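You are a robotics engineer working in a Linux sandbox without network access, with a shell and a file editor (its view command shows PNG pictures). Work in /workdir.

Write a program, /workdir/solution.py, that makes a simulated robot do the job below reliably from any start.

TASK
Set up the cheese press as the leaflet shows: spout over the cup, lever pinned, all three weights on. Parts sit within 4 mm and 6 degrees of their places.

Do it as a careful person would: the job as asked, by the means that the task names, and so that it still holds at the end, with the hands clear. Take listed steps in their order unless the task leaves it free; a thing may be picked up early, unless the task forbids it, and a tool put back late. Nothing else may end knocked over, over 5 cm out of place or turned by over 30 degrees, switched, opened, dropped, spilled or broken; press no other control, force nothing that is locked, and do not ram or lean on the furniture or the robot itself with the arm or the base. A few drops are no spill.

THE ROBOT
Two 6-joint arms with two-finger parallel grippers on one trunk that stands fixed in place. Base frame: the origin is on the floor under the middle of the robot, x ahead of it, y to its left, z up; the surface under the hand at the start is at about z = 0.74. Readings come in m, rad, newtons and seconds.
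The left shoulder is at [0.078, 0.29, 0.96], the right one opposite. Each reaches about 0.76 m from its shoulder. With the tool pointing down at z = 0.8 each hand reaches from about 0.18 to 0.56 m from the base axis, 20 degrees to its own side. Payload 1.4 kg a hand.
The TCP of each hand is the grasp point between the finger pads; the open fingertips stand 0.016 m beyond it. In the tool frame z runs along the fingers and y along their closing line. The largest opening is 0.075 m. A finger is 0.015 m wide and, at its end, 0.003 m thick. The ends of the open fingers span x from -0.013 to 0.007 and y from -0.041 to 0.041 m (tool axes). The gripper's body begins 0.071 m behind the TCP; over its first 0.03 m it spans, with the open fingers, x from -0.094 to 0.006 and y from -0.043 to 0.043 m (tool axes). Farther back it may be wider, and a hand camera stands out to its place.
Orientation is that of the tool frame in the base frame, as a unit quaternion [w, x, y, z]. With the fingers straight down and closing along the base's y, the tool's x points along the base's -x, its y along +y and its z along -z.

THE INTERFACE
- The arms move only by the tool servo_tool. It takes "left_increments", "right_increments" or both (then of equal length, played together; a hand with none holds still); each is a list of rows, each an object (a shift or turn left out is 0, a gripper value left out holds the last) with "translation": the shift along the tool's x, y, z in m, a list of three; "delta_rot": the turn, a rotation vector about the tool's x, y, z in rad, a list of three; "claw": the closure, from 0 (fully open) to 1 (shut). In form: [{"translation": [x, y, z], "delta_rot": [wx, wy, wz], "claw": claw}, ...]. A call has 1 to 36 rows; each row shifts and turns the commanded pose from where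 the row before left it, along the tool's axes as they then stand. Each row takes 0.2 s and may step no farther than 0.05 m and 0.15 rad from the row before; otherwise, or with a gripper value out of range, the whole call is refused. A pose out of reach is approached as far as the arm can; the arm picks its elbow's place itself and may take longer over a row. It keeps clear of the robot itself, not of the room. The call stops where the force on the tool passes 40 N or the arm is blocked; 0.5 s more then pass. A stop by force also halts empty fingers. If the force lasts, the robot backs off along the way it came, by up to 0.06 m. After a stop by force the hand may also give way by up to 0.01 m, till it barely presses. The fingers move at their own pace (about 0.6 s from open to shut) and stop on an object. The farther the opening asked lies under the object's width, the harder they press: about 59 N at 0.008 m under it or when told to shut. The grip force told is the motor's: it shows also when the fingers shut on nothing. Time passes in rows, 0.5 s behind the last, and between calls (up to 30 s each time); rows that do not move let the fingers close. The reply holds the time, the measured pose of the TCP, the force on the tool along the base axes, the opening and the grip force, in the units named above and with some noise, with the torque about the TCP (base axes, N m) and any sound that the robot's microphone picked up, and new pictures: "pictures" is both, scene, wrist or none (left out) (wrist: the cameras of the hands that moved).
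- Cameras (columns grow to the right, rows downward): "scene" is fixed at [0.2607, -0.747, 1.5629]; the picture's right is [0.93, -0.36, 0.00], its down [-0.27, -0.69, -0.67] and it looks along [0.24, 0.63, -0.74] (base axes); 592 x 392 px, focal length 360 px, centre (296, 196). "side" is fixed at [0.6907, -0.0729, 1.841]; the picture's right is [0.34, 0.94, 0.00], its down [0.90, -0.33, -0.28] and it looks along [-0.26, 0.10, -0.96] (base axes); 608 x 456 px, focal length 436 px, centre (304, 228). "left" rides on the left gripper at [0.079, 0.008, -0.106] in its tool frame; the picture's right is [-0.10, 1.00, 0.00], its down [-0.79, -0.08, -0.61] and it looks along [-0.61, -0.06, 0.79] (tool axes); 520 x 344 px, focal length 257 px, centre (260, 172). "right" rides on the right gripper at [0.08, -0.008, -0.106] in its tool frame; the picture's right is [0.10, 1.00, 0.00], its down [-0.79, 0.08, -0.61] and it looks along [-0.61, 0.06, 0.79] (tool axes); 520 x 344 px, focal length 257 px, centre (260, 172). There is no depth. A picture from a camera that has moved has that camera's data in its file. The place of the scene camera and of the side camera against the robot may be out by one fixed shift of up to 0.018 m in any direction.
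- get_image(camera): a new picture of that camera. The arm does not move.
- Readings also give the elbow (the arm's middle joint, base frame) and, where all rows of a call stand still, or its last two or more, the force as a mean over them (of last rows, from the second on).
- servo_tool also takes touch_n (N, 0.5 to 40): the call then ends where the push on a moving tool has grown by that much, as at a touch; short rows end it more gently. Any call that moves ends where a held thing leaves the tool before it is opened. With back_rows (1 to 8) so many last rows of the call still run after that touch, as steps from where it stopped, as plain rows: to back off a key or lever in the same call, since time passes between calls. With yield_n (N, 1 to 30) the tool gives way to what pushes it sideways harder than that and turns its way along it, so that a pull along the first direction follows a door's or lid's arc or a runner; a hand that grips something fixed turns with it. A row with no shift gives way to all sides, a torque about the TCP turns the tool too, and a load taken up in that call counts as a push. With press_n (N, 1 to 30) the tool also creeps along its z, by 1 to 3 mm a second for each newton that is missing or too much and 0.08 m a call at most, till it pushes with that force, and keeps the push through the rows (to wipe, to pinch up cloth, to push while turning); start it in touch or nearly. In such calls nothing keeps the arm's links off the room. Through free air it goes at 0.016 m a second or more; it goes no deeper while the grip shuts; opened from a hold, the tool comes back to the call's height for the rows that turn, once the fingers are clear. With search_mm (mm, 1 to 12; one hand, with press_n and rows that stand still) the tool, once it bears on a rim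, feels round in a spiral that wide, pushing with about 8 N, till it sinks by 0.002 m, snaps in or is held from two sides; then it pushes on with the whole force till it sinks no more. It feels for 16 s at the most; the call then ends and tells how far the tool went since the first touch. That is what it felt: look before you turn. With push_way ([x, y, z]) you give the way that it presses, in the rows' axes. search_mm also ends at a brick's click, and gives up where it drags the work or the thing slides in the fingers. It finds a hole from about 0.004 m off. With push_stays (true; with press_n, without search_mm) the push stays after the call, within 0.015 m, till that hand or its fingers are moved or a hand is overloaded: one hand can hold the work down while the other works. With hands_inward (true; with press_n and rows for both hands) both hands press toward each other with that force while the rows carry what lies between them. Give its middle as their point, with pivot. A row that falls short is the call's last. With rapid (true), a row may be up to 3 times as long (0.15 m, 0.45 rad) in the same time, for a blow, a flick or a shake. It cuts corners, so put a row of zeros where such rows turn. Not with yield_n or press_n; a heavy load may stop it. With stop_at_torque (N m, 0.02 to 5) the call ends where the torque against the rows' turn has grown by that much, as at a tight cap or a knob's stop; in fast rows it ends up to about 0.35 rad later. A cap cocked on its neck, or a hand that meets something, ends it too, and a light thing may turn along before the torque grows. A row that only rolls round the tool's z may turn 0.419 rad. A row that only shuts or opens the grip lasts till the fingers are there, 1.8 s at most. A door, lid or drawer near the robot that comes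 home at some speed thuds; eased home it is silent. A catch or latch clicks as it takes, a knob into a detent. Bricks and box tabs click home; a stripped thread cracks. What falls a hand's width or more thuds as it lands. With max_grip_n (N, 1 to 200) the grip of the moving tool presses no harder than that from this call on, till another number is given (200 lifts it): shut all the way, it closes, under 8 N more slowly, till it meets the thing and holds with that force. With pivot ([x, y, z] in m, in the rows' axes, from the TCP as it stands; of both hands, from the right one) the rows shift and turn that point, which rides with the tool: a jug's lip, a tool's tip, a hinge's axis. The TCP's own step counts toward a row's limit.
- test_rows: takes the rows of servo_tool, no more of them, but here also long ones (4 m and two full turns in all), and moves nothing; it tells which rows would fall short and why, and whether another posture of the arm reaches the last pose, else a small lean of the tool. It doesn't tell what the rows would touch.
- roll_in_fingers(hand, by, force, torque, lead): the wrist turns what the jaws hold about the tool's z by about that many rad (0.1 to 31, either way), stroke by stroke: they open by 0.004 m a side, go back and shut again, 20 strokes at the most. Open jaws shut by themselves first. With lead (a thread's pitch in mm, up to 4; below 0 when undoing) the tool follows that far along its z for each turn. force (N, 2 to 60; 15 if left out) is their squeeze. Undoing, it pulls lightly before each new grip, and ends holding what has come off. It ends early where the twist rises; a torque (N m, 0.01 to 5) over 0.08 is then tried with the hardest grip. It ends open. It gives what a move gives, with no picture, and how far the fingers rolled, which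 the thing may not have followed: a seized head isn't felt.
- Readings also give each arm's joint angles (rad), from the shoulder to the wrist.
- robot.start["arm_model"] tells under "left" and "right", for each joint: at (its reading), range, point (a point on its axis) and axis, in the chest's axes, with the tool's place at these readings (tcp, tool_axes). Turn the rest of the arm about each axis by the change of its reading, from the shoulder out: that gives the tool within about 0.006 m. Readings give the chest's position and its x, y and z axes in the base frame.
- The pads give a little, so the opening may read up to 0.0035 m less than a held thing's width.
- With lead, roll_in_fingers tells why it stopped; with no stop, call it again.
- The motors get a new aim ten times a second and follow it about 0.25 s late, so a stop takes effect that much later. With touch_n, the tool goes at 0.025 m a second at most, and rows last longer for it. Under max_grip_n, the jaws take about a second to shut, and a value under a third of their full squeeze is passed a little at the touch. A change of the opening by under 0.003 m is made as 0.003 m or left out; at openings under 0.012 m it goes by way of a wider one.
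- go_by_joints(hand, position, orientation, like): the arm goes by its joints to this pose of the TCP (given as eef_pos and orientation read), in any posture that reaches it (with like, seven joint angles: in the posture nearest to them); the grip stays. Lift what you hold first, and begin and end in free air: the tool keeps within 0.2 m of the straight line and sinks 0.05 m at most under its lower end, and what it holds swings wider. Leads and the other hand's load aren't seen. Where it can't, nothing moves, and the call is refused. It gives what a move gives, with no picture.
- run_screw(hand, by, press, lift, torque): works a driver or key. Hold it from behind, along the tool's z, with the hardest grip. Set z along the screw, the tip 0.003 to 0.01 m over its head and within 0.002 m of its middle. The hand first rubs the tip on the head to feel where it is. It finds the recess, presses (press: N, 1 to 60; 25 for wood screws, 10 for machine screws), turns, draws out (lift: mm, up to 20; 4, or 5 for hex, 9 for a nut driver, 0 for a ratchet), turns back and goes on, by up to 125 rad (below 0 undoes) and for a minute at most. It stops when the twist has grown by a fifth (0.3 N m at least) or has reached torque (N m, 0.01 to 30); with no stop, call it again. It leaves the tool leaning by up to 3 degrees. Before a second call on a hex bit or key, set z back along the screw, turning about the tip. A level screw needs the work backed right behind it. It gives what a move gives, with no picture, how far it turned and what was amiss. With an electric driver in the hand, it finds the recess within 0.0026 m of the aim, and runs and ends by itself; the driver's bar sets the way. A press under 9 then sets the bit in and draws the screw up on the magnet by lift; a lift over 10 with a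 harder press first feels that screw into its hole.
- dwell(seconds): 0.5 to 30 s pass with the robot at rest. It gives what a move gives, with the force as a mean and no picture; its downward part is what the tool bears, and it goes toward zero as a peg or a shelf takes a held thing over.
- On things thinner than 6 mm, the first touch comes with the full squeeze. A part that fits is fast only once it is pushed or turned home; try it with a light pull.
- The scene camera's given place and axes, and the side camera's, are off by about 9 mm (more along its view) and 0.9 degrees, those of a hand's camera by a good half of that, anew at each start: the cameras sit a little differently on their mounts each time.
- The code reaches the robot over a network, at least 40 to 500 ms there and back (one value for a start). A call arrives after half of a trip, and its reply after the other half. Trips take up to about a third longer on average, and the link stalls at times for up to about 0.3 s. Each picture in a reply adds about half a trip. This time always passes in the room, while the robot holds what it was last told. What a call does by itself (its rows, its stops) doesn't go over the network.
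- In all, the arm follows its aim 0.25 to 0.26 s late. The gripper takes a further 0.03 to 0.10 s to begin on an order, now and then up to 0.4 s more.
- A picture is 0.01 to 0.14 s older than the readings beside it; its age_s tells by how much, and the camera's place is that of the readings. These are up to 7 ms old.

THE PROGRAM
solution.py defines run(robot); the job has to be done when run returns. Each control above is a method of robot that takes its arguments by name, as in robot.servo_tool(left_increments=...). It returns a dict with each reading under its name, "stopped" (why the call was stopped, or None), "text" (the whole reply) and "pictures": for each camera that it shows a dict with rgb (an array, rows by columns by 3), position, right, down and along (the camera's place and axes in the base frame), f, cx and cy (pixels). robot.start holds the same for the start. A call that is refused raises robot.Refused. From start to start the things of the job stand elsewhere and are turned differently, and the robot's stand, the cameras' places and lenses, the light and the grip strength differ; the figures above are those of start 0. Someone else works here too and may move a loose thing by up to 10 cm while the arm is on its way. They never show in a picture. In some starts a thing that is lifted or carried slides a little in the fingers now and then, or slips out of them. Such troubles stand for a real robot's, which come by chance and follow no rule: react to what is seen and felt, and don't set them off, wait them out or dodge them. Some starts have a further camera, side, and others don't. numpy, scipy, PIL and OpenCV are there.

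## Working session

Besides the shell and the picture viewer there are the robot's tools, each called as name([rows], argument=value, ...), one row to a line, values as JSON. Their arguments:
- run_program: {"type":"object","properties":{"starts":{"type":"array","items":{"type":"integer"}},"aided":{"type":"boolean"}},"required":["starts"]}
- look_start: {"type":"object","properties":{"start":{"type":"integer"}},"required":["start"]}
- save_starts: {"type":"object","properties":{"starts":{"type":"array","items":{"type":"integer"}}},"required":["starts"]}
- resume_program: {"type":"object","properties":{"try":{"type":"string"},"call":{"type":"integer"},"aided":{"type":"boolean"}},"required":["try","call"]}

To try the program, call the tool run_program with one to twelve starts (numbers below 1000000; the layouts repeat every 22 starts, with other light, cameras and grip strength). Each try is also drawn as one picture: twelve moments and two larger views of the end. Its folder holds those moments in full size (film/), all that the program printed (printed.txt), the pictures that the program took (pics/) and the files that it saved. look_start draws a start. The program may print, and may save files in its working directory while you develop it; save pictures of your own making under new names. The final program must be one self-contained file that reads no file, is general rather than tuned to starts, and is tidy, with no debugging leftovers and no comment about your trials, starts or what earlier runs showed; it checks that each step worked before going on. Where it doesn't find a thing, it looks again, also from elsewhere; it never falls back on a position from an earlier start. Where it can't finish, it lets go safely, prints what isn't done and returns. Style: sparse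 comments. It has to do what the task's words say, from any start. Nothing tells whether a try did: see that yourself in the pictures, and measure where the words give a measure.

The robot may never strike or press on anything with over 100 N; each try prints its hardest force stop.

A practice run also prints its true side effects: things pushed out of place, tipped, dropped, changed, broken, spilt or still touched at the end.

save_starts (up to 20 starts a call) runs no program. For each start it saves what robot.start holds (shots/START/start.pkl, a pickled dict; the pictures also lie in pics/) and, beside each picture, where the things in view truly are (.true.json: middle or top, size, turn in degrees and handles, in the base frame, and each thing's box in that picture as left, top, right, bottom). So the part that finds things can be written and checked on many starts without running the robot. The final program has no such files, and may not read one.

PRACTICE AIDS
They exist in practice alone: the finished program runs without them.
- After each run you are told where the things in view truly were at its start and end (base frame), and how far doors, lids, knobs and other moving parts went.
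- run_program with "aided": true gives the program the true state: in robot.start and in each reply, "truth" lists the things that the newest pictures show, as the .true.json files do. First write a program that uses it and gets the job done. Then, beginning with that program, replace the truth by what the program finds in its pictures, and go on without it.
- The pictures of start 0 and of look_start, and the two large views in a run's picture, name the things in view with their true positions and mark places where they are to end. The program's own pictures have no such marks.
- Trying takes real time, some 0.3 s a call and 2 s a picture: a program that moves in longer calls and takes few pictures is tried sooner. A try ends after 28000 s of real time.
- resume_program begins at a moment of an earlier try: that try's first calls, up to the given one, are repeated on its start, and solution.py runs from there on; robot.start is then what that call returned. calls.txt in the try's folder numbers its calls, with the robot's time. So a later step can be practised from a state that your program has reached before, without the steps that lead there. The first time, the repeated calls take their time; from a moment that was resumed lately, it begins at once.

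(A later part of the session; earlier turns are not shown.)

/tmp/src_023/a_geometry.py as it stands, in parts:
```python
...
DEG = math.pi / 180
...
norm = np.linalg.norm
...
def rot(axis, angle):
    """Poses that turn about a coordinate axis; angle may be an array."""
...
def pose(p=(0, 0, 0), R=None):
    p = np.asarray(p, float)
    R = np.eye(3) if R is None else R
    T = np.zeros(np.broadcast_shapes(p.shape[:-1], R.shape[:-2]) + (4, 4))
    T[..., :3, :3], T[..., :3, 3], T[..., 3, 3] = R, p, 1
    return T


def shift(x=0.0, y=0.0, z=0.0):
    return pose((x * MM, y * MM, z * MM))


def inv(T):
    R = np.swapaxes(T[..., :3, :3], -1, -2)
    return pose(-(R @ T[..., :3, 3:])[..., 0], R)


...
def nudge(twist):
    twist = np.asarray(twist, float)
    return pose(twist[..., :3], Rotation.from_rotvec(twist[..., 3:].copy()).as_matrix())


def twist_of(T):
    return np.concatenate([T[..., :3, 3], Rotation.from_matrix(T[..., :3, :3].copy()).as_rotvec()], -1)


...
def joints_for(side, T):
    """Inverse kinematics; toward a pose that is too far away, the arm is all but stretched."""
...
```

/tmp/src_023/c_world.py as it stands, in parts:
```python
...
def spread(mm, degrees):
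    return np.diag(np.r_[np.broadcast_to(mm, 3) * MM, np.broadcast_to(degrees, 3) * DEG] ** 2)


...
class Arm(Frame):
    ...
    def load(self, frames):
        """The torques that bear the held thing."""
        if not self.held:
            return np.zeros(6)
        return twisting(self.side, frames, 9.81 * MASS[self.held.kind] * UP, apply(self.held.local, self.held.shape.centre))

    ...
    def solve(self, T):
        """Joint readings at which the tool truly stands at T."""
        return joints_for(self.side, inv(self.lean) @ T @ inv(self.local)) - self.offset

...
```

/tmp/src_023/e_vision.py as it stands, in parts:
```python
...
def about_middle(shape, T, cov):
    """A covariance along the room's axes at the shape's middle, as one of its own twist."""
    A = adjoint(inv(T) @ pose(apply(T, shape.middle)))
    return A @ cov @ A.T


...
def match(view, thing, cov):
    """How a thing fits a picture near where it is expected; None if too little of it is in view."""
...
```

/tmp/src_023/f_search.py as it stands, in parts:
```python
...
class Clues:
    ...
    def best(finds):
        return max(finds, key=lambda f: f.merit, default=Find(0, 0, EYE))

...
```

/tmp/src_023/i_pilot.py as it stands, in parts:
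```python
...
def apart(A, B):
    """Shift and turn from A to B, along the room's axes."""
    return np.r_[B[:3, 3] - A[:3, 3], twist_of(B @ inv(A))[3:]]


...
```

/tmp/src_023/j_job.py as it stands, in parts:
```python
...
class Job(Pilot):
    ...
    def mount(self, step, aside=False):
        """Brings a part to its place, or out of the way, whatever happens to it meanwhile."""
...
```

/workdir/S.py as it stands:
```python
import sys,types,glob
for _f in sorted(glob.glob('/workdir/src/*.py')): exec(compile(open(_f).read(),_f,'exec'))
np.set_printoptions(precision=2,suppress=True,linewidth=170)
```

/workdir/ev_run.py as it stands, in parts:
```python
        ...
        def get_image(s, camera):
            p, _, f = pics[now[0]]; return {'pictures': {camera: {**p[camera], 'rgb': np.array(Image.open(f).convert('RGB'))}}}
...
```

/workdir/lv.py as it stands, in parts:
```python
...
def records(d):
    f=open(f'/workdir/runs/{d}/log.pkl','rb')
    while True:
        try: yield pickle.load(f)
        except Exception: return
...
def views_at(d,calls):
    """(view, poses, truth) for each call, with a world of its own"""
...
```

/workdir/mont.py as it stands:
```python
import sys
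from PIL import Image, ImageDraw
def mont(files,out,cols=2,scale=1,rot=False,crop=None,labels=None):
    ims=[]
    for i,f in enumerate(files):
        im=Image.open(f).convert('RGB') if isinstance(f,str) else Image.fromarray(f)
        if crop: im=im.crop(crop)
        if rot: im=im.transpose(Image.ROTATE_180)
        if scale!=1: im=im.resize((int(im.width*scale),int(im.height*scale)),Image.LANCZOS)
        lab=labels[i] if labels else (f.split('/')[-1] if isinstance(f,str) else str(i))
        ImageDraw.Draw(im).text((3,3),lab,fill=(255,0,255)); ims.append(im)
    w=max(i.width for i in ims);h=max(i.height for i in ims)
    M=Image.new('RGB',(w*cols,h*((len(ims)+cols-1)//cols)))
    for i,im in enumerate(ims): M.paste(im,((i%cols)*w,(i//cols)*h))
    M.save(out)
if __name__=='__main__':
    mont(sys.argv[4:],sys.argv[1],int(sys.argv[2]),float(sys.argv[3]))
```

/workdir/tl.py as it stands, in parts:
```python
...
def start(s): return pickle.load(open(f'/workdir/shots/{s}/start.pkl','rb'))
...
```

```bash
cd /workdir && cat rp.py | head -60; cat lv.py | head -50; cat > t_calls.py <<'E'
import sys,pickle,numpy as np
np.set_printoptions(precision=3,suppress=True,linewidth=220)
def recs(run):
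    f=open('runs/%s/log.pkl'%run,'rb')
    while True:
        try: yield pickle.load(f)
        except EOFError: return
if __name__=='__main__':
    run,a,b,arm=sys.argv[1],int(sys.argv[2]),int(sys.argv[3]),sys.argv[4]
    for n,name,k,r in recs(run):
        if a<=n<=b and name in('servo_tool','get_image'):
            rows=k.get(arm+'_increments',[])
            print(n,name[:5],'%.1f'%r.get('clock',0),len(rows),'q',np.delete(np.array(r.get(arm+'_joint angles',np.zeros(7))),2),'p',np.array(r.get(arm+'_eef_pos',[])),'F',np.array(r.get(arm+'_contact_force',[])).round(1),'T',np.array(r.get(arm+'_ft_torque',[])).round(2),r.get('stopped') or '')
E
python t_calls.py 024_start222 80 113 left; python t_calls.py 024_start224 468 481 left;  python t_calls.py 024_start224 470 481 right
```

```text
"""replay(run, ck, upto, old=True): feeds a dev run's logged replies to the program again; gives (globals, job). Log: TMP/log.txt"""
import sys, os, glob, pickle, types, cv2, numpy as np
from PIL import Image
TMP = os.environ.get('RP', '/tmp/rp')
def records(d):
    f = open(f'/workdir/runs/{d}/log.pkl', 'rb')
    while True:
        try: yield pickle.load(f)
        except Exception: return
class End(SystemExit): pass
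def replay(d, ck, upto, old=True, prep=None):
    pngs = sorted(p for p in glob.glob(f'/workdir/runs/{d}/pics/*.png') if '/000_' not in p)
    pngs.sort(key=lambda p: int(os.path.basename(p).split('_')[0]))
    calls, k = {}, 0
    for r in records(d):
        if r[1] == 'start': start = r[3]
        elif r[1] != 'look':
            calls[r[0]] = r[1:] + (k,); k += r[1] == 'get_image'
    pngs = pngs[len(pngs) - k:]
    src = open(f'/workdir/runs/{d}/solution.py').read() if old else ''.join(open(f).read() for f in sorted(glob.glob('/workdir/src/*.py'))) + open('/workdir/dev/hooks.py').read()
    os.makedirs(TMP, exist_ok=True); os.chdir(TMP); open('sol.py', 'w').write(src)
    M = types.ModuleType('sol'); sys.modules['sol'] = M; g = M.__dict__; exec(compile(src, TMP + '/sol.py', 'exec'), g)
    class Robot:
        class Refused(Exception): pass
        def __getattr__(s, name):
            def call(**kw):
                n = g['_tap'].n + 1
                for key, rows in kw.items():
                    for i, row in enumerate(rows if key.endswith('increments') else ()):
                        if np.linalg.norm(row.get('translation', 0)) > .05 or np.linalg.norm(row.get('delta_rot', 0)) > .15: print('REFUSED', n, i, row); raise s.Refused('row')
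                if n > upto or n not in calls or calls[n][0] != name or name == 'get_image' and calls[n][1] != kw:
                    s.pending = name, kw; print('replay ends before', n, name); raise End
                r = calls[n][2]
                if name == 'get_image': r = {**r, 'pictures': {c: {**p, 'rgb': np.array(Image.open(pngs[calls[n][3]]).convert('RGB'))} for c, p in r['pictures'].items()}}
                return r
            return call
    robot = Robot(); robot.start, robot.calls = start, calls
    tap = g['Tap'](robot); g['LIMIT'] = 1e9
    if prep: prep(g)
    try:
        if ck:
            tap.n, job = g['_U'](open(glob.glob(f'/workdir/runs/{d}/ck_{ck}_*')[0], 'rb')).load()
            job.robot, job.views = tap, []
            for a in job.world.arms: a.__dict__.setdefault('drag', np.zeros(6)); a.__dict__.setdefault('barred', [])
            if job.world.things['cup'].fitted: g['Job'].clear_the_way = lambda j: None
        else:
            job = g['Job'](tap); job.survey()
        job.assemble()
    except End: pass
    except g['Trouble'] as e: print('Trouble', e)
    return g, job
if __name__ == '__main__':
    replay(sys.argv[1], int(sys.argv[2]), int(sys.argv[3]), len(sys.argv) < 5); os.system('cut -c1-200 ' + TMP + '/log.txt | tail -40')
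"""lv.py RUN_startS call[,call..] [b] [crop=x0,y0,x1,y1]: pictures of a dev run with the estimated edges"""
from S import *
import pickle
from mont import mont
def records(d):
    f=open(f'/workdir/runs/{d}/log.pkl','rb')
    while True:
        try: yield pickle.load(f)
        except Exception: return
def picture(p): return {**p,'rgb':cv2.imdecode(p['rgb'],1) if p['rgb'].ndim<3 else p['rgb']}
def draw(p,st,name,scale=2,beads=False,dots=True):
    im=cv2.resize(p['rgb'],None,fx=scale,fy=scale,interpolation=cv2.INTER_CUBIC)
    e=Eye.__new__(Eye); e.f,e.centre,e.size=p['f'],np.array([p['cx'],p['cy']])-.5,np.array(p['rgb'].shape[1::-1])
    if st and dots:
        k=int(name=='right'); e.pose=st['cam']; e.beads=st['beads'][1-k][-len(RADII):]
        things={n:(SHAPES[n.split()[0]],T) for n,T in st['things'].items()}
        for n,(sh,T) in things.items():
            s=e.sight(sh,T,[(a,b,3e-4) for m,(a,b) in things.items() if m!=n],500)
            if len(s.rows):
                for (u,v),r in zip((s.project(np.zeros(6))[0]+.5)*scale-.5,s.rim): cv2.circle(im,(int(u*16),int(v*16)),13,(0,255,255) if r else (255,0,255),-1,cv2.LINE_AA,4)
        if beads:
            C=apply(inv(e.pose),e.beads)
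            for c,(u,v),r in zip(C,e.pixels(C)*scale,RADII):
                if c[2]>.04: cv2.circle(im,(int(u),int(v)),int(scale*e.f*r/c[2]),(255,255,0),1)
    return np.ascontiguousarray(im[::-1,::-1])
def shots(d,calls):
    out={}
    for r in records(d):
        if r[0] in calls:
            if r[1]=='get_image': out[r[0]]=[r[2]['camera'],picture(r[3]['pictures'][r[2]['camera']]),None]
            elif r[1]=='look' and r[0] in out: out[r[0]][2]=r[3]
    return out
def views_at(d,calls):
    """(view, poses, truth) for each call, with a world of its own"""
    out=[];width={};start=None
    for r in records(d):
        if r[1]=='start': start=r[3] if r[3].get('pictures') and len(r[3]['pictures'])>2 else next(records('009_start0'))[3]
        if r[1]=='servo_tool': width={n:r[3][n+'_width'] for n in ('left','right')}
        if r[0] in calls and r[1]=='get_image': p=picture(r[3]['pictures'][r[2]['camera']]); tr=r[3].get('truth')
        if r[0] in calls and r[1]=='look':
            w=World(start); st=r[3]; k=int(r[2]=='right'); a=w.arms[k]; a.lens=p['f'],np.array([p['cx'],p['cy']])-.5,a.lens[2]
            v=View(w,a,p); v.pose=st['cam']; v.beads=st['beads'][1-k][-len(RADII):]; v.fingers=finger_poses(st['tools'][k],width[r[2]]); v.call=r[0]
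            for n,T in st['things'].items(): w.things[n].local=T; w.things[n].known=True
            out.append((v,w,tr))
    return out
if __name__=='__main__':
    calls=[int(c) for c in sys.argv[2].split(',')]; opt=sys.argv[3:]
    crop=next((eval(o[5:]) for o in opt if o.startswith('crop=')),None); scale=next((float(o[2:]) for o in opt if o.startswith('s=')),1.5)
    ims=[]
    for n,(name,p,st) in shots(sys.argv[1],calls).items():
80 servo 187.7 3 q [ 0.134  0.503  2.48  -0.543  1.593 -0.007] p [0.424 0.255 0.747] F [0.3 1.  0.6] T [0.01 0.01 0.03] 
81 servo 188.9 2 q [ 0.133  0.504  2.48  -0.548  1.588 -0.005] p [0.425 0.254 0.747] F [ 1.4 -0.5  1. ] T [0.01 0.03 0.  ] 
82 servo 190.8 7 q [ 0.129  0.316  2.457 -0.332  1.581 -0.007] p [0.425 0.255 0.792] F [-0.6 -0.5 -3.4] T [-0.07  0.01  0.02] 
83 get_i 0.0 0 q [0. 0. 0. 0. 0. 0.] p [] F [] T [] 
84 servo 198.3 28 q [0.595 1.15  0.789 0.562 1.789 0.213] p [ 0.588 -0.025  0.819] F [-1.9  0.2 -1.1] T [-0.04  0.07  0.05] 
85 get_i 0.0 0 q [0. 0. 0. 0. 0. 0.] p [] F [] T [] 
86 servo 199.9 2 q [0.586 1.257 0.613 0.639 1.772 0.225] p [ 0.598 -0.029  0.809] F [ 6.9 -4.8 -1.4] T [-0.01  0.08 -0.02] 
87 servo 200.8 2 q [0.581 1.211 0.668 0.607 1.768 0.229] p [ 0.599 -0.027  0.82 ] F [-2.5  1.9 -1.4] T [-0.07  0.   -0.02] 
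88 get_i 0.0 0 q [0. 0. 0. 0. 0. 0.] p [] F [] T [] 
89 servo 202.2 2 q [0.586 1.33  0.492 0.723 1.799 0.257] p [ 0.597 -0.025  0.799] F [ 1.9 -1.4 -1.4] T [-0.05  0.07 -0.03] 
90 servo 203.4 3 q [0.59  1.237 0.588 0.621 1.798 0.26 ] p [ 0.608 -0.035  0.832] F [-4.6  3.6 -1.5] T [-0.1  -0.01  0.02] 
91 servo 204.6 3 q [0.593 1.253 0.625 0.63  1.794 0.253] p [ 0.596 -0.03   0.808] F [-5.5  3.6 -0.8] T [-0.12 -0.02 -0.03] 
92 servo 205.6 2 q [0.592 1.297 0.525 0.688 1.791 0.257] p [ 0.6   -0.032  0.811] F [ 3.3 -2.2  0. ] T [-0.04  0.03 -0.04] 
93 servo 206.6 2 q [0.59  1.236 0.644 0.627 1.796 0.258] p [ 0.597 -0.028  0.812] F [-7.   5.9 -1.7] T [-0.12 -0.06 -0.03] 
94 servo 208.1 5 q [0.588 1.269 0.607 0.621 1.796 0.255] p [ 0.601 -0.03   0.806] F [-0.7  0.8 -1. ] T [-0.06  0.05  0.  ] 
95 servo 209.4 3 q [0.59  1.26  0.637 0.592 1.799 0.255] p [ 0.602 -0.03   0.803] F [-5.3  3.6 -1. ] T [-0.04  0.06 -0.03] 
96 servo 210.8 4 q [0.588 1.283 0.602 0.614 1.789 0.258] p [ 0.601 -0.031  0.8  ] F [-0.7 -0.4 -0.4] T [-0.03 -0.05  0.03] 
97 servo 212.4 5 q [0.588 1.295 0.576 0.625 1.791 0.262] p [ 0.603 -0.032  0.8  ] F [ 0.5 -1.1 -1.5] T [-0.04  0.03  0.  ] 
98 servo 213.8 4 q [0.588 1.276 0.616 0.604 1.789 0.26 ] p [ 0.601 -0.03   0.8  ] F [-0.3  0.   0. ] T [-0.07 -0.03  0.01] 
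99 servo 215.2 4 q [0.586 1.285 0.595 0.614 1.791 0.255] p [ 0.603 -0.03   0.801] F [ 1.  -2.  -2.1] T [-0.04  0.08 -0.01] 
100 servo 216.2 2 q [0.586 1.283 0.592 0.607 1.794 0.255] p [ 0.606 -0.031  0.804] F [-0.5 -0.2 -1.2] T [-0.09  0.   -0.03] 
101 get_i 0.0 0 q [0. 0. 0. 0. 0. 0.] p [] F [] T [] 
102 servo 218.5 5 q [0.586 1.295 0.578 0.618 1.794 0.26 ] p [ 0.605 -0.03   0.8  ] F [-2.9  1.5 -0.9] T [ 0.    0.05 -0.03] 
103 servo 219.7 3 q [0.585 1.269 0.621 0.592 1.785 0.262] p [ 0.604 -0.031  0.803] F [ 6.4 -3.8 -2.1] T [0.03 0.04 0.  ] 
104 servo 221.0 4 q [0.585 1.312 0.532 0.649 1.785 0.264] p [ 0.605 -0.031  0.802] F [ 3.4 -1.5 -0.7] T [ 0.    0.04 -0.02] 
105 servo 222.0 2 q [0.585 1.351 0.471 0.686 1.785 0.265] p [ 0.605 -0.031  0.798] F [ 6.2 -3.9 -1.2] T [-0.04  0.13  0.  ] 
106 get_i 0.0 0 q [0. 0. 0. 0. 0. 0.] p [] F [] T [] 
107 servo 223.8 3 q [0.583 1.347 0.471 0.668 1.787 0.262] p [ 0.609 -0.033  0.801] F [ 2.6 -2.5  0.9] T [ 0.1   0.19 -0.01] 
108 servo 225.0 2 q [0.583 1.361 0.45  0.682 1.785 0.264] p [ 0.608 -0.032  0.799] F [ 4.8 -2.2 -0.5] T [-0.02  0.02 -0.04] 
109 servo 226.8 6 q [0.599 0.984 0.965 0.443 1.813 0.276] p [ 0.589 -0.026  0.868] F [-5.8  4.1  0.2] T [-0.04 -0.06 -0.01] 
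110 get_i 0.0 0 q [0. 0. 0. 0. 0. 0.] p [] F [] T [] 
111 servo 232.5 21 q [ 0.557  0.524  1.241  1.002  1.843 -0.916] p [0.493 0.123 0.981] F [ 1.4 -0.9  0. ] T [ 0.03 -0.05  0.  ] 
112 get_i 0.0 0 q [0. 0. 0. 0. 0. 0.] p [] F [] T [] 
113 servo 255.0 36 q [-0.077  1.203  1.258 -0.574  0.937  1.604] p [0.709 0.216 0.847] F [-2.1  0.8  1. ] T [ 0.01 -0.01 -0.02] 
468 get_i 0.0 0 q [0. 0. 0. 0. 0. 0.] p [] F [] T [] 
469 servo 987.2 19 q [ 0.759  0.096  2.316 -0.316  1.944  0.37 ] p [0.408 0.034 0.927] F [-2.1  3.7  0. ] T [-0.04 -0.01 -0.04] 
470 servo 991.9 19 q [ 0.913  0.571  1.772 -0.89   1.969 -0.003] p [ 0.484 -0.144  1.037] F [-0.6  1.1 -0.8] T [-0.02  0.    0.02] 
471 get_i 0.0 0 q [0. 0. 0. 0. 0. 0.] p [] F [] T [] 
472 servo 998.4 0 q [ 0.913  0.571  1.772 -0.888  1.969 -0.003] p [ 0.485 -0.144  1.038] F [-1.7  0.9 -0.9] T [-0.02  0.03 -0.02] 
473 servo 999.7 2 q [ 0.913  0.595  1.796 -0.969  1.983 -0.01 ] p [ 0.485 -0.141  1.031] F [ 0.3  0.2 -0.2] T [ 0.02  0.03 -0.03] 
474 get_i 0.0 0 q [0. 0. 0. 0. 0. 0.] p [] F [] T [] 
475 get_i 0.0 0 q [0. 0. 0. 0. 0. 0.] p [] F [] T [] 
476 servo 1003.6 4 q [ 0.937  0.632  1.812 -1.063  2.005 -0.183] p [ 0.48  -0.142  1.023] F [ 0.5  0.3 -0.4] T [ 0.01  0.01 -0.03] stopped in row 4 (left hand): the arm was blocked; the commanded pose is now the measured one
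477 servo 1005.7 6 q [ 0.922  0.595  1.812 -0.995  1.983 -0.016] p [ 0.48  -0.143  1.029] F [-2.2  3.1 -0.6] T [ 0.05  0.05 -0.01] 
478 servo 1007.8 3 q [ 0.916  0.572  1.803 -0.942  1.977 -0.014] p [ 0.482 -0.141  1.035] F [-0.3  0.7 -0.2] T [ 0.01 -0.03  0.02] stopped in row 3 (left hand): the arm was blocked; the commanded pose is now the measured one
479 servo 1009.6 2 q [ 0.916  0.572  1.803 -0.929  1.977 -0.012] p [ 0.481 -0.141  1.032] F [ 0.  -0.7 -0.5] T [-0.01  0.   -0.01] stopped in row 2 (left hand): the arm was blocked; the commanded pose is now the measured one
480 servo 1015.3 0 q [ 0.916  0.572  1.803 -0.929  1.977 -0.012] p [ 0.481 -0.141  1.031] F [ 0.3 -0.1 -0.2] T [-0.02 -0.01 -0.02] 
481 servo 1032.9 31 q [-0.529  0.005  1.613  1.367  1.47  -0.518] p [0.29  0.44  1.028] F [ 1.7 -0.1 -0.2] T [ 0.    0.   -0.02] 
470 servo 991.9 0 q [-0.52   0.007  1.604  1.372  1.484 -0.518] p [ 0.29 -0.44  1.03] F [1.5 0.3 0.1] T [-0.03 -0.03 -0.03] 
471 get_i 0.0 0 q [0. 0. 0. 0. 0. 0.] p [] F [] T [] 
472 servo 998.4 20 q [-0.127  0.602  1.768  0.197  0.731  0.939] p [ 0.523 -0.21   0.897] F [-1.6 -0.2  0.6] T [0.   0.06 0.  ] 
473 servo 999.7 0 q [-0.127  0.6    1.768  0.197  0.731  0.939] p [ 0.523 -0.21   0.897] F [ 0.  -0.5  0.2] T [-0.04  0.02 -0.03] 
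474 get_i 0.0 0 q [0. 0. 0. 0. 0. 0.] p [] F [] T [] 
475 get_i 0.0 0 q [0. 0. 0. 0. 0. 0.] p [] F [] T [] 
476 servo 1003.6 0 q [-0.127  0.6    1.768  0.197  0.731  0.939] p [ 0.523 -0.211  0.897] F [ 0.7 -0.2  0.5] T [ 0.   -0.01  0.01] stopped in row 4 (left hand): the arm was blocked; the commanded pose is now the measured one
477 servo 1005.7 0 q [-0.127  0.6    1.768  0.197  0.731  0.939] p [ 0.523 -0.211  0.897] F [-0.2  0.  -0.1] T [-0.02  0.    0.03] 
478 servo 1007.8 0 q [-0.127  0.6    1.768  0.197  0.731  0.939] p [ 0.523 -0.211  0.897] F [-0.5 -0.2 -0.3] T [0.   0.   0.01] stopped in row 3 (left hand): the arm was blocked; the commanded pose is now the measured one
479 servo 1009.6 0 q [-0.127  0.6    1.768  0.197  0.731  0.939] p [ 0.523 -0.211  0.897] F [-0.1  0.   0.3] T [-0.02  0.02  0.03] stopped in row 2 (left hand): the arm was blocked; the commanded pose is now the measured one
480 servo 1015.3 20 q [-0.522  0.005  1.606  1.37   1.492 -0.511] p [ 0.289 -0.442  1.03 ] F [-1.9  2.  -1.9] T [ 0.   -0.06 -0.05] 
481 servo 1032.9 0 q [-0.522  0.005  1.606  1.37   1.492 -0.511] p [ 0.289 -0.442  1.03 ] F [ 0.7  1.  -1. ] T [ 0.   -0.03 -0.02] 
```

```bash
cd /workdir && cat > t_drift.py <<'E'
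# how far the camera moved between the last servo reply and the picture
from S import *
from t_calls import recs
import glob,os
rows=[]
for d in sorted(glob.glob('runs/02[0234]_start*')):
    run=os.path.basename(d); last={}; mount={}
    for n,name,k,r in recs(run):
        if name=='look': continue
        def tool(r,a):
            w,x,y,z=r[a+'_orientation']; return pose(r[a+'_eef_pos'],Rotation.from_quat([x,y,z,w]).as_matrix())
        def cam(p): return pose(p['position'],Rotation.from_matrix(np.c_[p['right'],p['down'],p['along']]).as_matrix())
        if name=='start':
            for a in('left','right'): mount[a]=inv(tool(r,a))@cam(r['pictures'][a])
            last=r
        if name=='servo_tool': last=r
        if name=='get_image':
            a=k['camera']; T=cam(r['pictures'][a])@inv(mount[a]); t=twist_of(inv(tool(last,a))@T)
            rows.append((run,n,a,norm(t[:3])*1e3,norm(t[3:])/DEG,last[a+'_joint angles'][3],list(r.keys())))
import pickle; pickle.dump(rows,open('/tmp/drift.pkl','wb'))
A=np.array([r[3:6] for r in rows]); print(len(A),rows[0][6]); print(np.percentile(A[:,0],[50,90,99,99.9]),np.percentile(A[:,1],[50,90,99,99.9]))
for lo,hi in zip([0,.6,.7,.8,.9,1,1.2,1.5,2,2.5],[.6,.7,.8,.9,1,1.2,1.5,2,2.5,4]):
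    m=(A[:,2]>=lo)&(A[:,2]<hi); print(lo,hi,m.sum(),np.percentile(A[m,0],[50,90,100]).round(1),np.percentile(A[m,1],[50,90,100]).round(2))
for r in sorted(rows,key=lambda r:-r[3])[:25]: print(r[:3],np.round(r[3:6],2))
E
export OMP_NUM_THREADS=1 OPENBLAS_NUM_THREADS=1; time python t_drift.py
```

```text
6118 ['stopped', 'text', 'taken', 'pictures']
[0.625 1.228 1.911 2.703] [0.119 0.205 0.296 0.396]
0 0.6 25 [0.6 1.8 2.3] [0.14 0.26 0.34]
0.6 0.7 85 [0.8 1.5 3.6] [0.12 0.21 0.57]
0.7 0.8 179 [0.7 1.4 2.6] [0.13 0.23 0.32]
0.8 0.9 317 [0.7 1.4 2.3] [0.13 0.21 0.3 ]
0.9 1 378 [0.7 1.4 2.8] [0.12 0.21 0.39]
1 1.2 908 [0.6 1.3 2.9] [0.12 0.2  0.4 ]
1.2 1.5 1241 [0.6 1.2 2.6] [0.12 0.2  0.48]
1.5 2 1675 [0.6 1.1 2.3] [0.12 0.2  0.35]
2 2.5 1235 [0.6 1.2 2.6] [0.12 0.21 0.47]
2.5 4 75 [0.9 1.3 2. ] [0.13 0.2  0.29]
('023_start218', 251, 'left') [3.63 0.47 0.63]
('024_start224', 237, 'left') [3.11 0.57 0.62]
('020_start176', 236, 'right') [2.91 0.32 1.  ]
('024_start226', 100, 'left') [2.9  0.38 0.66]
('024_start224', 114, 'left') [2.83 0.25 0.9 ]
('024_start222', 110, 'left') [2.81 0.16 0.96]
('020_start177', 183, 'right') [2.71 0.06 0.99]
('024_start227', 206, 'right') [2.63 0.18 2.1 ]
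('023_start211', 115, 'left') [2.58 0.32 0.76]
('024_start220', 332, 'right') [2.58 0.48 1.29]
('020_start182', 47, 'right') [2.57 0.14 0.93]
('020_start182', 221, 'right') [2.46 0.1  0.9 ]
('024_start220', 254, 'right') [2.37 0.2  1.4 ]
('020_start177', 228, 'right') [2.34 0.16 1.92]
('024_start226', 252, 'right') [2.33 0.24 0.97]
('023_start209', 42, 'left') [2.31 0.3  0.78]
('020_start178', 114, 'left') [2.31 0.22 0.97]
('022_start191', 126, 'left') [2.3  0.18 0.89]
('022_start189', 62, 'right') [2.3  0.12 0.51]
('023_start215', 146, 'right') [2.29 0.19 1.41]
('020_start182', 337, 'right') [2.28 0.13 0.82]
('023_start209', 188, 'right') [2.22 0.17 1.19]
('023_start210', 454, 'right') [2.22 0.4  1.  ]
('024_start228', 32, 'left') [2.19 0.18 1.4 ]
('020_start182', 115, 'left') [2.18 0.34 0.58]
real	0m6.006s
user	0m3.053s
sys	0m0.747s
```

```bash
cd /workdir && export OMP_NUM_THREADS=1 OPENBLAS_NUM_THREADS=1; python lv.py 024_start222 88,101,106,110,112,114 s=1.3 c=2
```

```text
(no output)
```

View /workdir/v/lv.png

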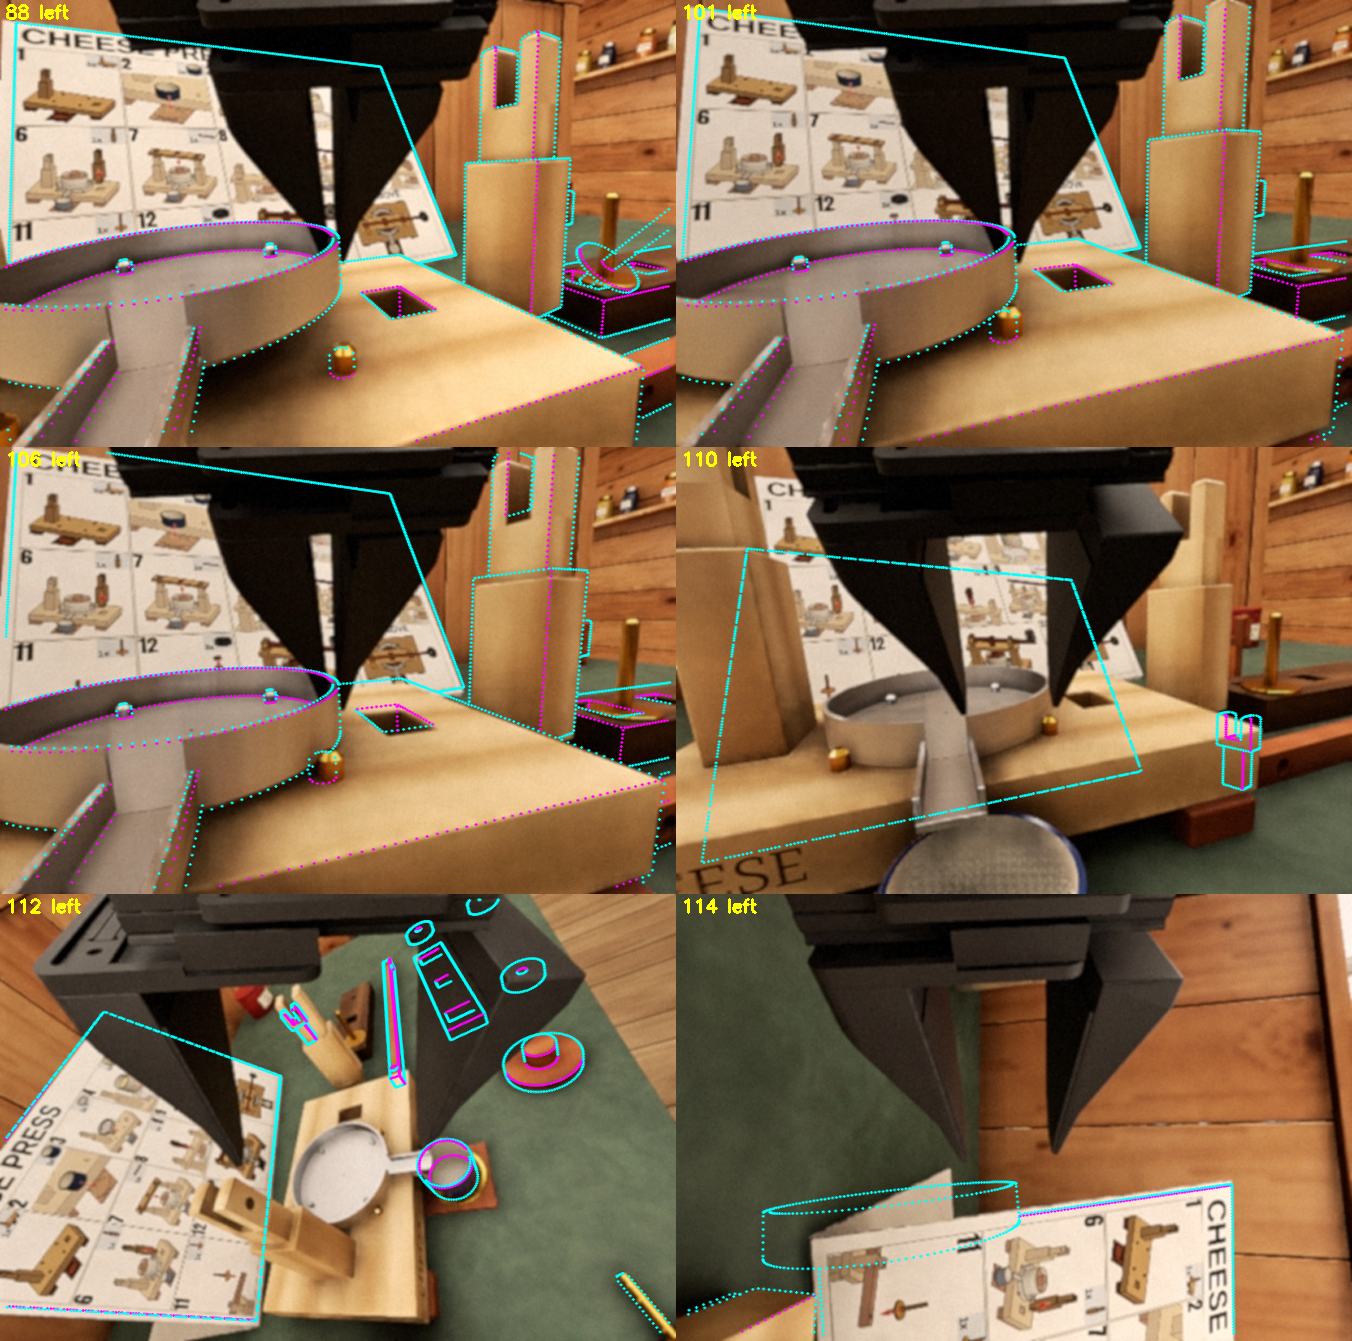

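```bash
cd /workdir && cat > t_x1.py <<'E'
from S import *
from t_calls import recs
import sys
for n,name,k,r in recs('024_start222'):
    if n in (89,90,108,109,110,106) and name!='look':
        print(n,name,[ (np.round(x.get('translation',0),4),np.round(x.get('delta_rot',0),3)) for x in k.get('left_increments',[])])
        print('  ',r['text'][:700]); 
        for c,p in r.get('pictures',{}).items(): print({a:b for a,b in p.items() if a!='rgb'})
E
python t_x1.py
```

```text
89 servo_tool [(array([ 0.008, -0.002,  0.01 ]), array([-0.034,  0.02 , -0.016])), (np.int64(0), np.int64(0))]
   clock: 202.2
left_eef_pos: [0.5972, -0.025, 0.7991]
left_orientation: [0.311, 0.123, 0.942, -0.02]
left_contact_force: [1.9, -1.4, -1.4]
left_ft_torque: [-0.05, 0.07, -0.03]
left_width: 0.0032
left_finger_force: 57.9
left_joint angles: [0.586, 1.33, 0.0, 0.492, 0.723, 1.799, 0.257]
left_elbow: [0.29, 0.1471, 1.023]
right_eef_pos: [0.2868, -0.4407, 1.0309]
right_orientation: [0.088, 0.001, 0.996, -0.001]
right_contact_force: [0.1, 0.5, -0.9]
right_ft_torque: [0.01, 0.0, 0.01]
right_width: 0.075
right_finger_force: 0.1
right_joint angles: [-0.527, 0.002, 0.0, 1.604, 1.382, 1.485, -0.518]
right_elbow: [0.0779, -0.3098, 1.224]
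left joints allow a turn about the tool's z of: [2.269, -1.745]
chest
90 servo_tool [(array([-0.007, -0.003, -0.005]), array([ 0.01 , -0.02 , -0.003])), (array([-0.007, -0.003, -0.005]), array([ 0.01 , -0.02 , -0.003])), (np.int64(0), np.int64(0))]
   clock: 203.4
left_eef_pos: [0.6083, -0.0345, 0.8324]
left_orientation: [0.352, 0.115, 0.928, -0.043]
left_contact_force: [-4.6, 3.6, -1.5]
left_ft_torque: [-0.1, -0.01, 0.02]
left_width: 0.0032
left_finger_force: 58.0
left_joint angles: [0.59, 1.237, 0.0, 0.588, 0.621, 1.798, 0.26]
left_elbow: [0.284, 0.1499, 1.0459]
right_eef_pos: [0.2869, -0.4407, 1.0309]
right_orientation: [0.088, 0.001, 0.996, -0.001]
right_contact_force: [-0.8, -0.7, 0.4]
right_ft_torque: [-0.02, 0.02, 0.02]
right_width: 0.075
right_finger_force: 0.0
right_joint angles: [-0.527, 0.002, 0.0, 1.604, 1.382, 1.485, -0.518]
right_elbow: [0.0779, -0.3098, 1.224]
left joints allow a turn about the tool's z of: [2.269, -1.745]

106 get_image []
   taken
{'position': array([0.483, 0.006, 0.833]), 'right': array([0.315, 0.947, 0.071]), 'down': array([ 0.209, -0.142,  0.968]), 'along': array([ 0.926, -0.29 , -0.242]), 'f': 257.3, 'cx': 260.0, 'cy': 172.0, 'age_s': 0.023}
108 servo_tool [(array([0., 0., 0.]), array([0., 0., 0.])), (np.int64(0), np.int64(0))]
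   clock: 225.0
left_eef_pos: [0.6081, -0.0324, 0.7989]
left_orientation: [0.33, 0.117, 0.936, -0.037]
left_contact_force: [4.8, -2.2, -0.5]
left_mean force: [1.5, -1.26, 0.45]
left_ft_torque: [-0.02, 0.02, -0.04]
left_width: 0.0353
left_finger_force: 0.0
left_joint angles: [0.583, 1.361, 0.0, 0.45, 0.682, 1.785, 0.264]
left_elbow: [0.2923, 0.1471, 1.0151]
right_eef_pos: [0.2868, -0.4407, 1.0309]
right_orientation: [0.088, 0.001, 0.996, -0.001]
right_contact_force: [0.5, -0.1, 0.1]
right_mean force: [0.24, -0.09, -0.34]
right_ft_torque: [0.01, 0.02, -0.02]
right_width: 0.075
right_finger_force: 0.1
right_joint angles: [-0.527, 0.002, 0.0, 1.604, 1.382, 1.485, -0.518]
right_elbow: [0.0779, -0.30
109 servo_tool [(array([-0.001, -0.001, -0.012]), array([ 0.001, -0.005, -0.001])), (array([-0.001, -0.001, -0.012]), array([ 0.001, -0.005, -0.001])), (array([-0.001, -0.001, -0.012]), array([ 0.001, -0.005, -0.001])), (array([-0.001, -0.001, -0.012]), array([ 0.001, -0.005, -0.001])), (array([-0.001, -0.001, -0.012]), array([ 0.001, -0.005, -0.001])), (np.int64(0), np.int64(0))]
   clock: 226.8
left_eef_pos: [0.5888, -0.0262, 0.8676]
left_orientation: [0.376, 0.105, 0.919, -0.052]
left_contact_force: [-5.8, 4.1, 0.2]
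left_ft_torque: [-0.04, -0.06, -0.01]
left_width: 0.0353
left_finger_force: 0.1
left_joint angles: [0.599, 0.984, 0.0, 0.965, 0.443, 1.813, 0.276]
left_elbow: [0.2581, 0.1648, 1.106]
right_eef_pos: [0.2868, -0.4407, 1.0309]
right_orientation: [0.088, 0.001, 0.996, -0.001]
right_contact_force: [-0.3, 0.8, 0.9]
right_ft_torque: [0.02, 0.01, -0.01]
right_width: 0.075
right_finger_force: 0.1
right_joint angles: [-0.527, 0.002, 0.0, 1.604, 1.382, 1.485, -0.518]
right_elbow: [0.0779, -0.3098, 1.224]
left joints allow a turn about the tool's z of: [2.269, -1.745]
110 get_image []
   taken
{'position': array([0.463, 0.012, 0.89 ]), 'right': array([0.298, 0.953, 0.053]), 'down': array([ 0.11, -0.09,  0.99]), 'along': array([ 0.948, -0.289, -0.132]), 'f': 257.3, 'cx': 260.0, 'cy': 172.0, 'age_s': 0.024}
```

```bash
cd /workdir && cat > t_x1.py <<'E'
from lv import *
d='024_start222'
V=views_at(d,[85,88,101,106,110])
B=V[3][1].base.pose.copy(); B0=V[0][1].base.pose.copy()
for v,w,_ in V:
    b=w.base; b.known=True; b.local=B0 if v.call<110 else B
    cam=v.pose.copy(); best=(0,)
    for a in np.arange(-0.14,0.141,0.01):
        piv=pose((0.08,0.29,0.96))@rot(2,-0.59)
        v.pose=piv@rot(1,a)@inv(piv)@cam
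        m=match(v,b,about_middle(b.shape,b.pose,spread(3,.5)))
        if m and m.share>best[0]: best=(m.share,a)
    print(v.call,best,cam[:3,3],cam[:3,2])
E
export OMP_NUM_THREADS=1 OPENBLAS_NUM_THREADS=1; python t_x1.py; grep -n "calibrated" runs/024_start222/log.txt runs/024_start224/log.txt; sed -n '/STEP cup/,/STEP pan/p' runs/024_start222/log.txt | cut -c1-150
```

```text
85 (np.float64(0.719487214344805), np.float64(-0.019999999999999907)) [0.45 0.01 0.85] [ 0.94 -0.31 -0.16]
88 (np.float64(0.7272085608251493), np.float64(1.1102230246251565e-16)) [0.46 0.   0.85] [ 0.94 -0.3  -0.15]
101 (np.float64(0.6666574954382434), np.float64(-0.019999999999999907)) [ 0.46 -0.    0.84] [ 0.95 -0.27 -0.14]
106 (np.float64(0.6941185370151935), np.float64(-0.009999999999999898)) [ 0.47 -0.01  0.84] [ 0.95 -0.27 -0.17]
110 (np.float64(0.21806685497013698), np.float64(0.11000000000000021)) [0.45 0.   0.89] [ 0.96 -0.26 -0.06]
runs/024_start222/log.txt:7:  10   25.6   calibrated right dq [ 0.   0.1  0.1 -2.3 -0.5  3.1] t [-8.4  2.   1.6] base  [2.6s]
runs/024_start222/log.txt:24:  31   76.1   calibrated left dq [ 0.2  0.1 -0.5 -4.4  1.2  2.3] t [-20.   -1.6   2.1] base  [2.0s]
runs/024_start224/log.txt:8:  11   32.8   calibrated right dq [ 0.   0.3  0.1 -0.4 -0.8  3. ] t [ 1.4 -5.1 -1. ] base  [2.5s]
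runs/024_start224/log.txt:25:  32   89.5   calibrated left dq [-0.4  0.1  0.6  7.8 -1.1  1. ] t [34.1 -6.7 -6.6] base  [1.8s]
  42  103.8 STEP cup
  42  103.8   plan cup: fit cost 1.8 left (0.705 0.315 0.767) pitch 45 
  42  103.8   TAKE cup left
  43  139.3     travel left (0.664 0.319 0.801) pitch 44 
  44  139.3     look l bas:56 lea:71 mol:84 cup:57 
  45  141.2       glide l off [ 3.2  0.9  6.3 -1.1 -5.1  2.4] lead [-2.1 -0.  -4.6] F [3.  0.9 0.3] 
  46  142.2       glide l off [-1.5  0.5 -2.6  3.7  0.4  2.7] lead [-1.2 -0.4 -3.3] F [ 5.5  0.8 -1. ] 
  47  143.2       glide l off [-1.3 -0.8 -2.2  0.4  8.  -1.7] lead [ 0.2  0.6 -0.6] F [-1.3  0.5  0.4] 
  48  143.2     look l lea:72 cup:47 
  49  144.7       glide l off [ -6.9  -0.9 -17.4  -1.   39.7  -3.2] lead [ 5.3  1.1 11. ] F [ 8.4  0.7 -1.6] 
  50  145.9       glide l off [  4.6  -0.6  12.1  -3.3 -29.9   4.8] lead [1.9 1.  2.8] F [ 1.8  0.6 -0.7] 
  51  147.0       glide l off [  2.5  -0.    3.9   2.5 -13.1   0.9] lead [0.  0.6 0.2] F [-0.3  0.   0.2] 
  52  148.0       glide l off [-0.2 -0.9 -1.4 -2.7  1.4 -2.7] lead [0.2 0.9 1.1] F [-1.9  0.  -0.2] 
  53  150.6     grip left 0.0 -> 52.8 mm 11 N 
  54  152.6       glide l off [-1.1 -0.1  1.5  1.  -1.3 -2.8] lead [0.8 0.8 0.4] F [-4.5 -0.8 -1.3] 
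  55  152.6     look l bas?0 lea:70 cup:67 
  55  152.6   plan cup: fit cost 1.1 left (0.701 0.315 0.811) pitch 45 
  55  152.6   FIT cup left
  56  160.4     travel left (0.480 0.019 0.793) pitch 44 
  57  160.4     look l bas:68 lev:80 rac:47 pos:94 cup:67 
  58  161.8       glide l off [-1.9  0.6 -0.7 -0.9  4.1  0.4] lead [ 2.2 -1.   2.1] F [-0.8  1.1 -0.5] 
  59  162.8       glide l off [ 0.  -0.1 -0.1 -0.9  1.9 -0.1] lead [ 2.1 -1.2  2.1] F [ 0.8 -1.2  0.2] 
  60  162.8     look l bas:68 lev:79 rac:35 cup:64 
  61  164.3       glide l off [ 1.7 -0.7  1.6 -4.5 -7.   3.4] lead [ 1.1 -0.9  1.3] F [ 0.3 -0.1  0.5] 
  62  165.2       glide l off [-0.7  0.9 -0.8  5.   3.6  3.3] lead [ 2.4 -1.2  2.1] F [-0.4  0.6  0.3] 
  63  166.2       glide l off [-1.  -0.2 -1.  -1.6  1.  -4.5] lead [ 3.1 -1.   2.6] F [ 0.4  0.1 -0.7] 
  64  167.2       glide l off [-1.3  0.6 -1.1  3.6  5.7 -1.1] lead [ 3.6 -1.8  3.2] F [-1.1  0.1 -1.3] 
  65  168.2       glide l off [ 2.5 -1.4  2.3 -5.4 -9.3  2.8] lead [ 1.7 -0.8  1.5] F [-0.3  0.4 -0.9] 
  66  169.8       glide l off [-0.5  0.7 -0.1  1.4 -3.3 -0.7] lead [ 2.1 -0.9  1.6] F [-1.3  0.7  0.5] 
  67  171.0       glide l off [ 0.4 -0.3  2.9 -0.4 -3.4  0. ] lead [ 2.1 -0.5  0.2] F [-2.   2.   2.3] 
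  67  171.0     slide True gap 1.0 off [ 0.3 -0.3 -0.  -0.4 -3.4  0. ] F [-2.   2.   2.3] 
  68  172.1       shove F [array([-2.9,  0.9,  2.3])] 
  69  173.3       press (1.5,) gap 1.3 off [ 0.3 -1.1  0.  -1.8  2.3 -2.7] F [-1.4  1.5  1.1] 
  70  174.3       glide l off [-0.1 -0.4  0.2 -2.9 -0.3  3.3] lead [ 2.1 -1.2  2.1] F [0.7 0.6 0.4] 
  71  174.3     look l bas:65 lev:86 rac:40 cup:72 
  71  174.3     enter True gap 2.0 off [ 0.2 -1.2 -0.1 -6.9 -8.3  0.3] F [0.7 0.6 0.4] 
  72  175.8       glide l off [ 0.4 -0.3  0.5 -0.1 -0.   0. ] lead [ 2.1 -1.2  2.1] F [-1.1  2.2 -0.1] 
  73  177.0     grip left 75.0 -> 74.9 mm 0 N 
  74  178.6       glide l off [  3.2  -1.6   3.8  -4.  -13.6   0.4] lead [-0.2 -0.1 -0.2] F [ 1.9 -0.7 -0.1] 
  75  178.6     look l bas:63 lea:99 mol:38 fol:59 lev:75 cup:56 
  75  178.6   misfit cup 1.6 mm 1.3 0.0 deg 
  75  178.6   misfit cup 1.6 mm 1.3 0.0 deg 
  75  178.6   misfit cup 1.6 mm 1.3 0.0 deg 
  75  178.6 DONE cup
  75  178.6 STEP pan
```

```bash
cd /workdir && cat > t_x1.py <<'E'
from lv import *
d='024_start222'
V=views_at(d,[106,110])
st={r[0]:r[3] for r in records(d) if r[1]=='look' and r[0] in(106,110)}
B=V[0][1].base.pose.copy()
v,w,_=V[1]; b=w.base; b.known=True; b.local=B
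T6,T10=st[106]['tools'][0],st[110]['tools'][0]; mount=inv(T6)@st[106]['cam']
best=(0,)
for s in np.arange(0,90,8):
  for dz in (-20,-10,0,10,20,30):
    for a in (-.12,-.08,-.04,0,.04,.08,.12):
        v.pose=shift(z=dz)@T6@shift(z=-s)@rot(1,a)@mount
        m=match(v,b,about_middle(b.shape,b.pose,spread(6,1.5)))
        if m and m.share>best[0]: best=(m.share,s,dz,a,v.pose,m); print(best[:4])
m=best[5]; cov=about_middle(b.shape,b.pose,spread(6,1.5)); z=np.linalg.solve(m.information+np.linalg.inv(cov),m.gradient)
cam=B@inv(B@nudge(z))@best[4]
print('true tool vs est',apart(T10,cam@inv(mount))*1e3,' vs 106',twist_of(inv(T6)@cam@inv(mount))*1e3,'est vs 106',twist_of(inv(T6)@T10)*1e3)
print(joints_for(-1,cam@inv(mount)),joints_for(-1,T10),joints_for(-1,T6))
E
export OMP_NUM_THREADS=1 OPENBLAS_NUM_THREADS=1; time python t_x1.py
```

```text
(np.float64(0.17237965205148623), np.int64(0), -20, -0.12)
(np.float64(0.30451065929442245), np.int64(0), -20, -0.08)
(np.float64(0.32372833907904025), np.int64(0), -20, 0)
(np.float64(0.32552860038146786), np.int64(0), -10, 0)
(np.float64(0.3485429353121317), np.int64(0), 0, 0.04)
(np.float64(0.35557305411433665), np.int64(0), 10, -0.04)
(np.float64(0.36906483010726326), np.int64(8), 30, -0.12)
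(np.float64(0.3878345981593504), np.int64(8), 30, -0.08)
(np.float64(0.3905415188434992), np.int64(16), 30, -0.08)
(np.float64(0.46913907297566526), np.int64(64), -20, -0.04)
true tool vs est [-36.86  30.19 -60.21  86.06 115.31  -9.67]  vs 106 [ 34.5   25.39 -47.78 -24.91  18.13  15.33] est vs 106 [ -36.74    1.11  -62.97   16.1  -112.2   -30.8 ]
[0.61 0.84 1.39 0.23 1.84 0.32] [0.62 0.86 1.18 0.28 1.85 0.34] [0.61 1.13 0.9  0.4  1.82 0.33]
real	0m25.198s
user	0m21.131s
sys	0m0.140s
```

```bash
cd /workdir && sed -n 105,112p runs/024_start222/calls.txt | cut -c1-200; cat > solution.py <<'E'
import numpy as np
def run(robot):
    np.set_printoptions(precision=4,suppress=True,linewidth=200)
    print(robot.start['clock'],robot.start['left_eef_pos'],robot.start['left_joint angles'])
    for i in range(12):
        p=robot.get_image(camera='left')['pictures']['left']
        print(i,np.array(p['position']),np.array(p['along']),p['age_s'])
    for i in range(5):
        r=robot.dwell(seconds=0.5); print(r['clock'],r['left_eef_pos'],r['left_joint angles'],r['left_contact_force'])
    p=robot.get_image(camera='left')['pictures']['left']
    print(i,np.array(p['position']),np.array(p['along']),p['age_s'])
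E
```

```text
105 222.0 s servo_tool
106 222.1 s get_image
107 223.8 s servo_tool
108 225.0 s servo_tool
109 226.8 s servo_tool
110 226.8 s get_image
111 232.5 s servo_tool
112 232.6 s get_image
```

resume_program(try="024_start222", call=109, aided=false)

```text
start 222: the program ran to its end; ended at 233 s after 18 calls; force stops 0; side effects: none; picture: runs/025_start222/film.png
truly, at the start (base frame, m): cheese press base middle [0.574, 0.016, 0.844], turned -91.0 degrees; whey cup middle [0.708, 0.315, 0.757], turned 113.0 degrees; drip pan middle [0.413, 0.308, 0.75], turned -80.0 degrees; curd mold middle [0.568, 0.238, 0.77], turned 179.0 degrees; follower middle [0.382, -0.109, 0.757], turned 16.0 degrees; guide post middle [0.626, -0.17, 0.831], turned -78.0 degrees; cross bar middle [0.467, -0.324, 0.749], turned 99.0 degrees; plunger middle [0.743, -0.345, 0.78], turned 108.0 degrees; press lever middle [0.558, -0.309, 0.75], turned -88.0 degrees; pivot pin middle [0.373, 0.146, 0.749], turned -159.0 degrees; weight spindle middle [0.618, -0.247, 0.79], turned -13.0 degrees; iron weight middle [0.365, -0.274, 0.748], turned -40.0 degrees; iron weight middle [0.497, -0.54, 0.748], turned 95.0 degrees; iron weight middle [0.375, -0.536, 0.748], turned 99.0 degrees
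truly, at the end (base frame, m): cheese press base middle [0.573, 0.016, 0.844], turned -91.0 degrees; whey cup middle [0.494, 0.016, 0.763], turned 103.0 degrees; drip pan middle [0.583, 0.017, 0.798], turned -94.0 degrees; curd mold middle [0.539, 0.214, 0.77], turned -176.0 degrees; follower middle [0.382, -0.109, 0.757], turned 16.0 degrees; guide post middle [0.626, -0.17, 0.831], turned -78.0 degrees; cross bar middle [0.467, -0.324, 0.749], turned 99.0 degrees; plunger middle [0.743, -0.345, 0.78], turned 108.0 degrees; press lever middle [0.558, -0.309, 0.75], turned -88.0 degrees; pivot pin middle [0.373, 0.146, 0.749], turned -159.0 degrees; weight spindle middle [0.618, -0.247, 0.79], turned -13.0 degrees; iron weight middle [0.365, -0.274, 0.748], turned -40.0 degrees; iron weight middle [0.497, -0.54, 0.748], turned 95.0 degrees; iron weight middle [0.375, -0.536, 0.748], turned 99.0 degrees; leaflet middle [0.856, -0.033, 0.873], turned -81.0 degrees
226.8 [0.5887, -0.0263, 0.8678] [0.599, 0.984, 0.0, 0.965, 0.443, 1.813, 0.276]
0 [0.4628 0.012  0.8895] [ 0.9481 -0.2889 -0.1326] 0.037
1 [0.463  0.0118 0.8922] [ 0.9486 -0.2889 -0.1293] 0.027
2 [0.4628 0.0119 0.892 ] [ 0.9484 -0.2886 -0.1316] 0.051
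3 [0.463  0.0118 0.8891] [ 0.9478 -0.2869 -0.1392] 0.04
4 [0.462  0.0124 0.8868] [ 0.9466 -0.2854 -0.1495] 0.03
5 [0.46   0.0136 0.8843] [ 0.9452 -0.2844 -0.1599] 0.04
6 [0.4585 0.0149 0.8825] [ 0.944  -0.2835 -0.1686] 0.03
7 [0.456  0.0163 0.8812] [ 0.9422 -0.2823 -0.1805] 0.054
8 [0.4546 0.0175 0.8804] [ 0.9407 -0.2812 -0.19  ] 0.024
9 [0.4525 0.0189 0.8804] [ 0.9383 -0.28   -0.2029] 0.047
10 [0.4526 0.0188 0.8805] [ 0.9384 -0.2801 -0.2025] 0.047
11 [0.4525 0.0188 0.8804] [ 0.9383 -0.2801 -0.2028] 0.037
229.1 [0.5783, -0.0194, 0.8542] [0.599, 0.995, 0.0, 0.965, 0.499, 1.817, 0.276] [-5.6, 5.0, -0.7]
230.2 [0.5783, -0.0195, 0.8543] [0.6, 0.995, 0.0, 0.965, 0.499, 1.817, 0.276] [-5.2, 5.8, -0.7]
231.2 [0.5783, -0.0197, 0.8543] [0.6, 0.997, 0.0, 0.963, 0.499, 1.817, 0.276] [-6.5, 4.6, -0.7]
232.3 [0.5783, -0.0199, 0.8544] [0.6, 0.997, 0.0, 0.963, 0.499, 1.817, 0.276] [-7.2, 5.4, 0.1]
233.3 [0.5784, -0.02, 0.8545] [0.6, 0.997, 0.0, 0.963, 0.499, 1.817, 0.276] [-6.2, 4.4, -0.4]
4 [0.4539 0.0171 0.8824] [ 0.9393 -0.2822 -0.1951] 0.047
```

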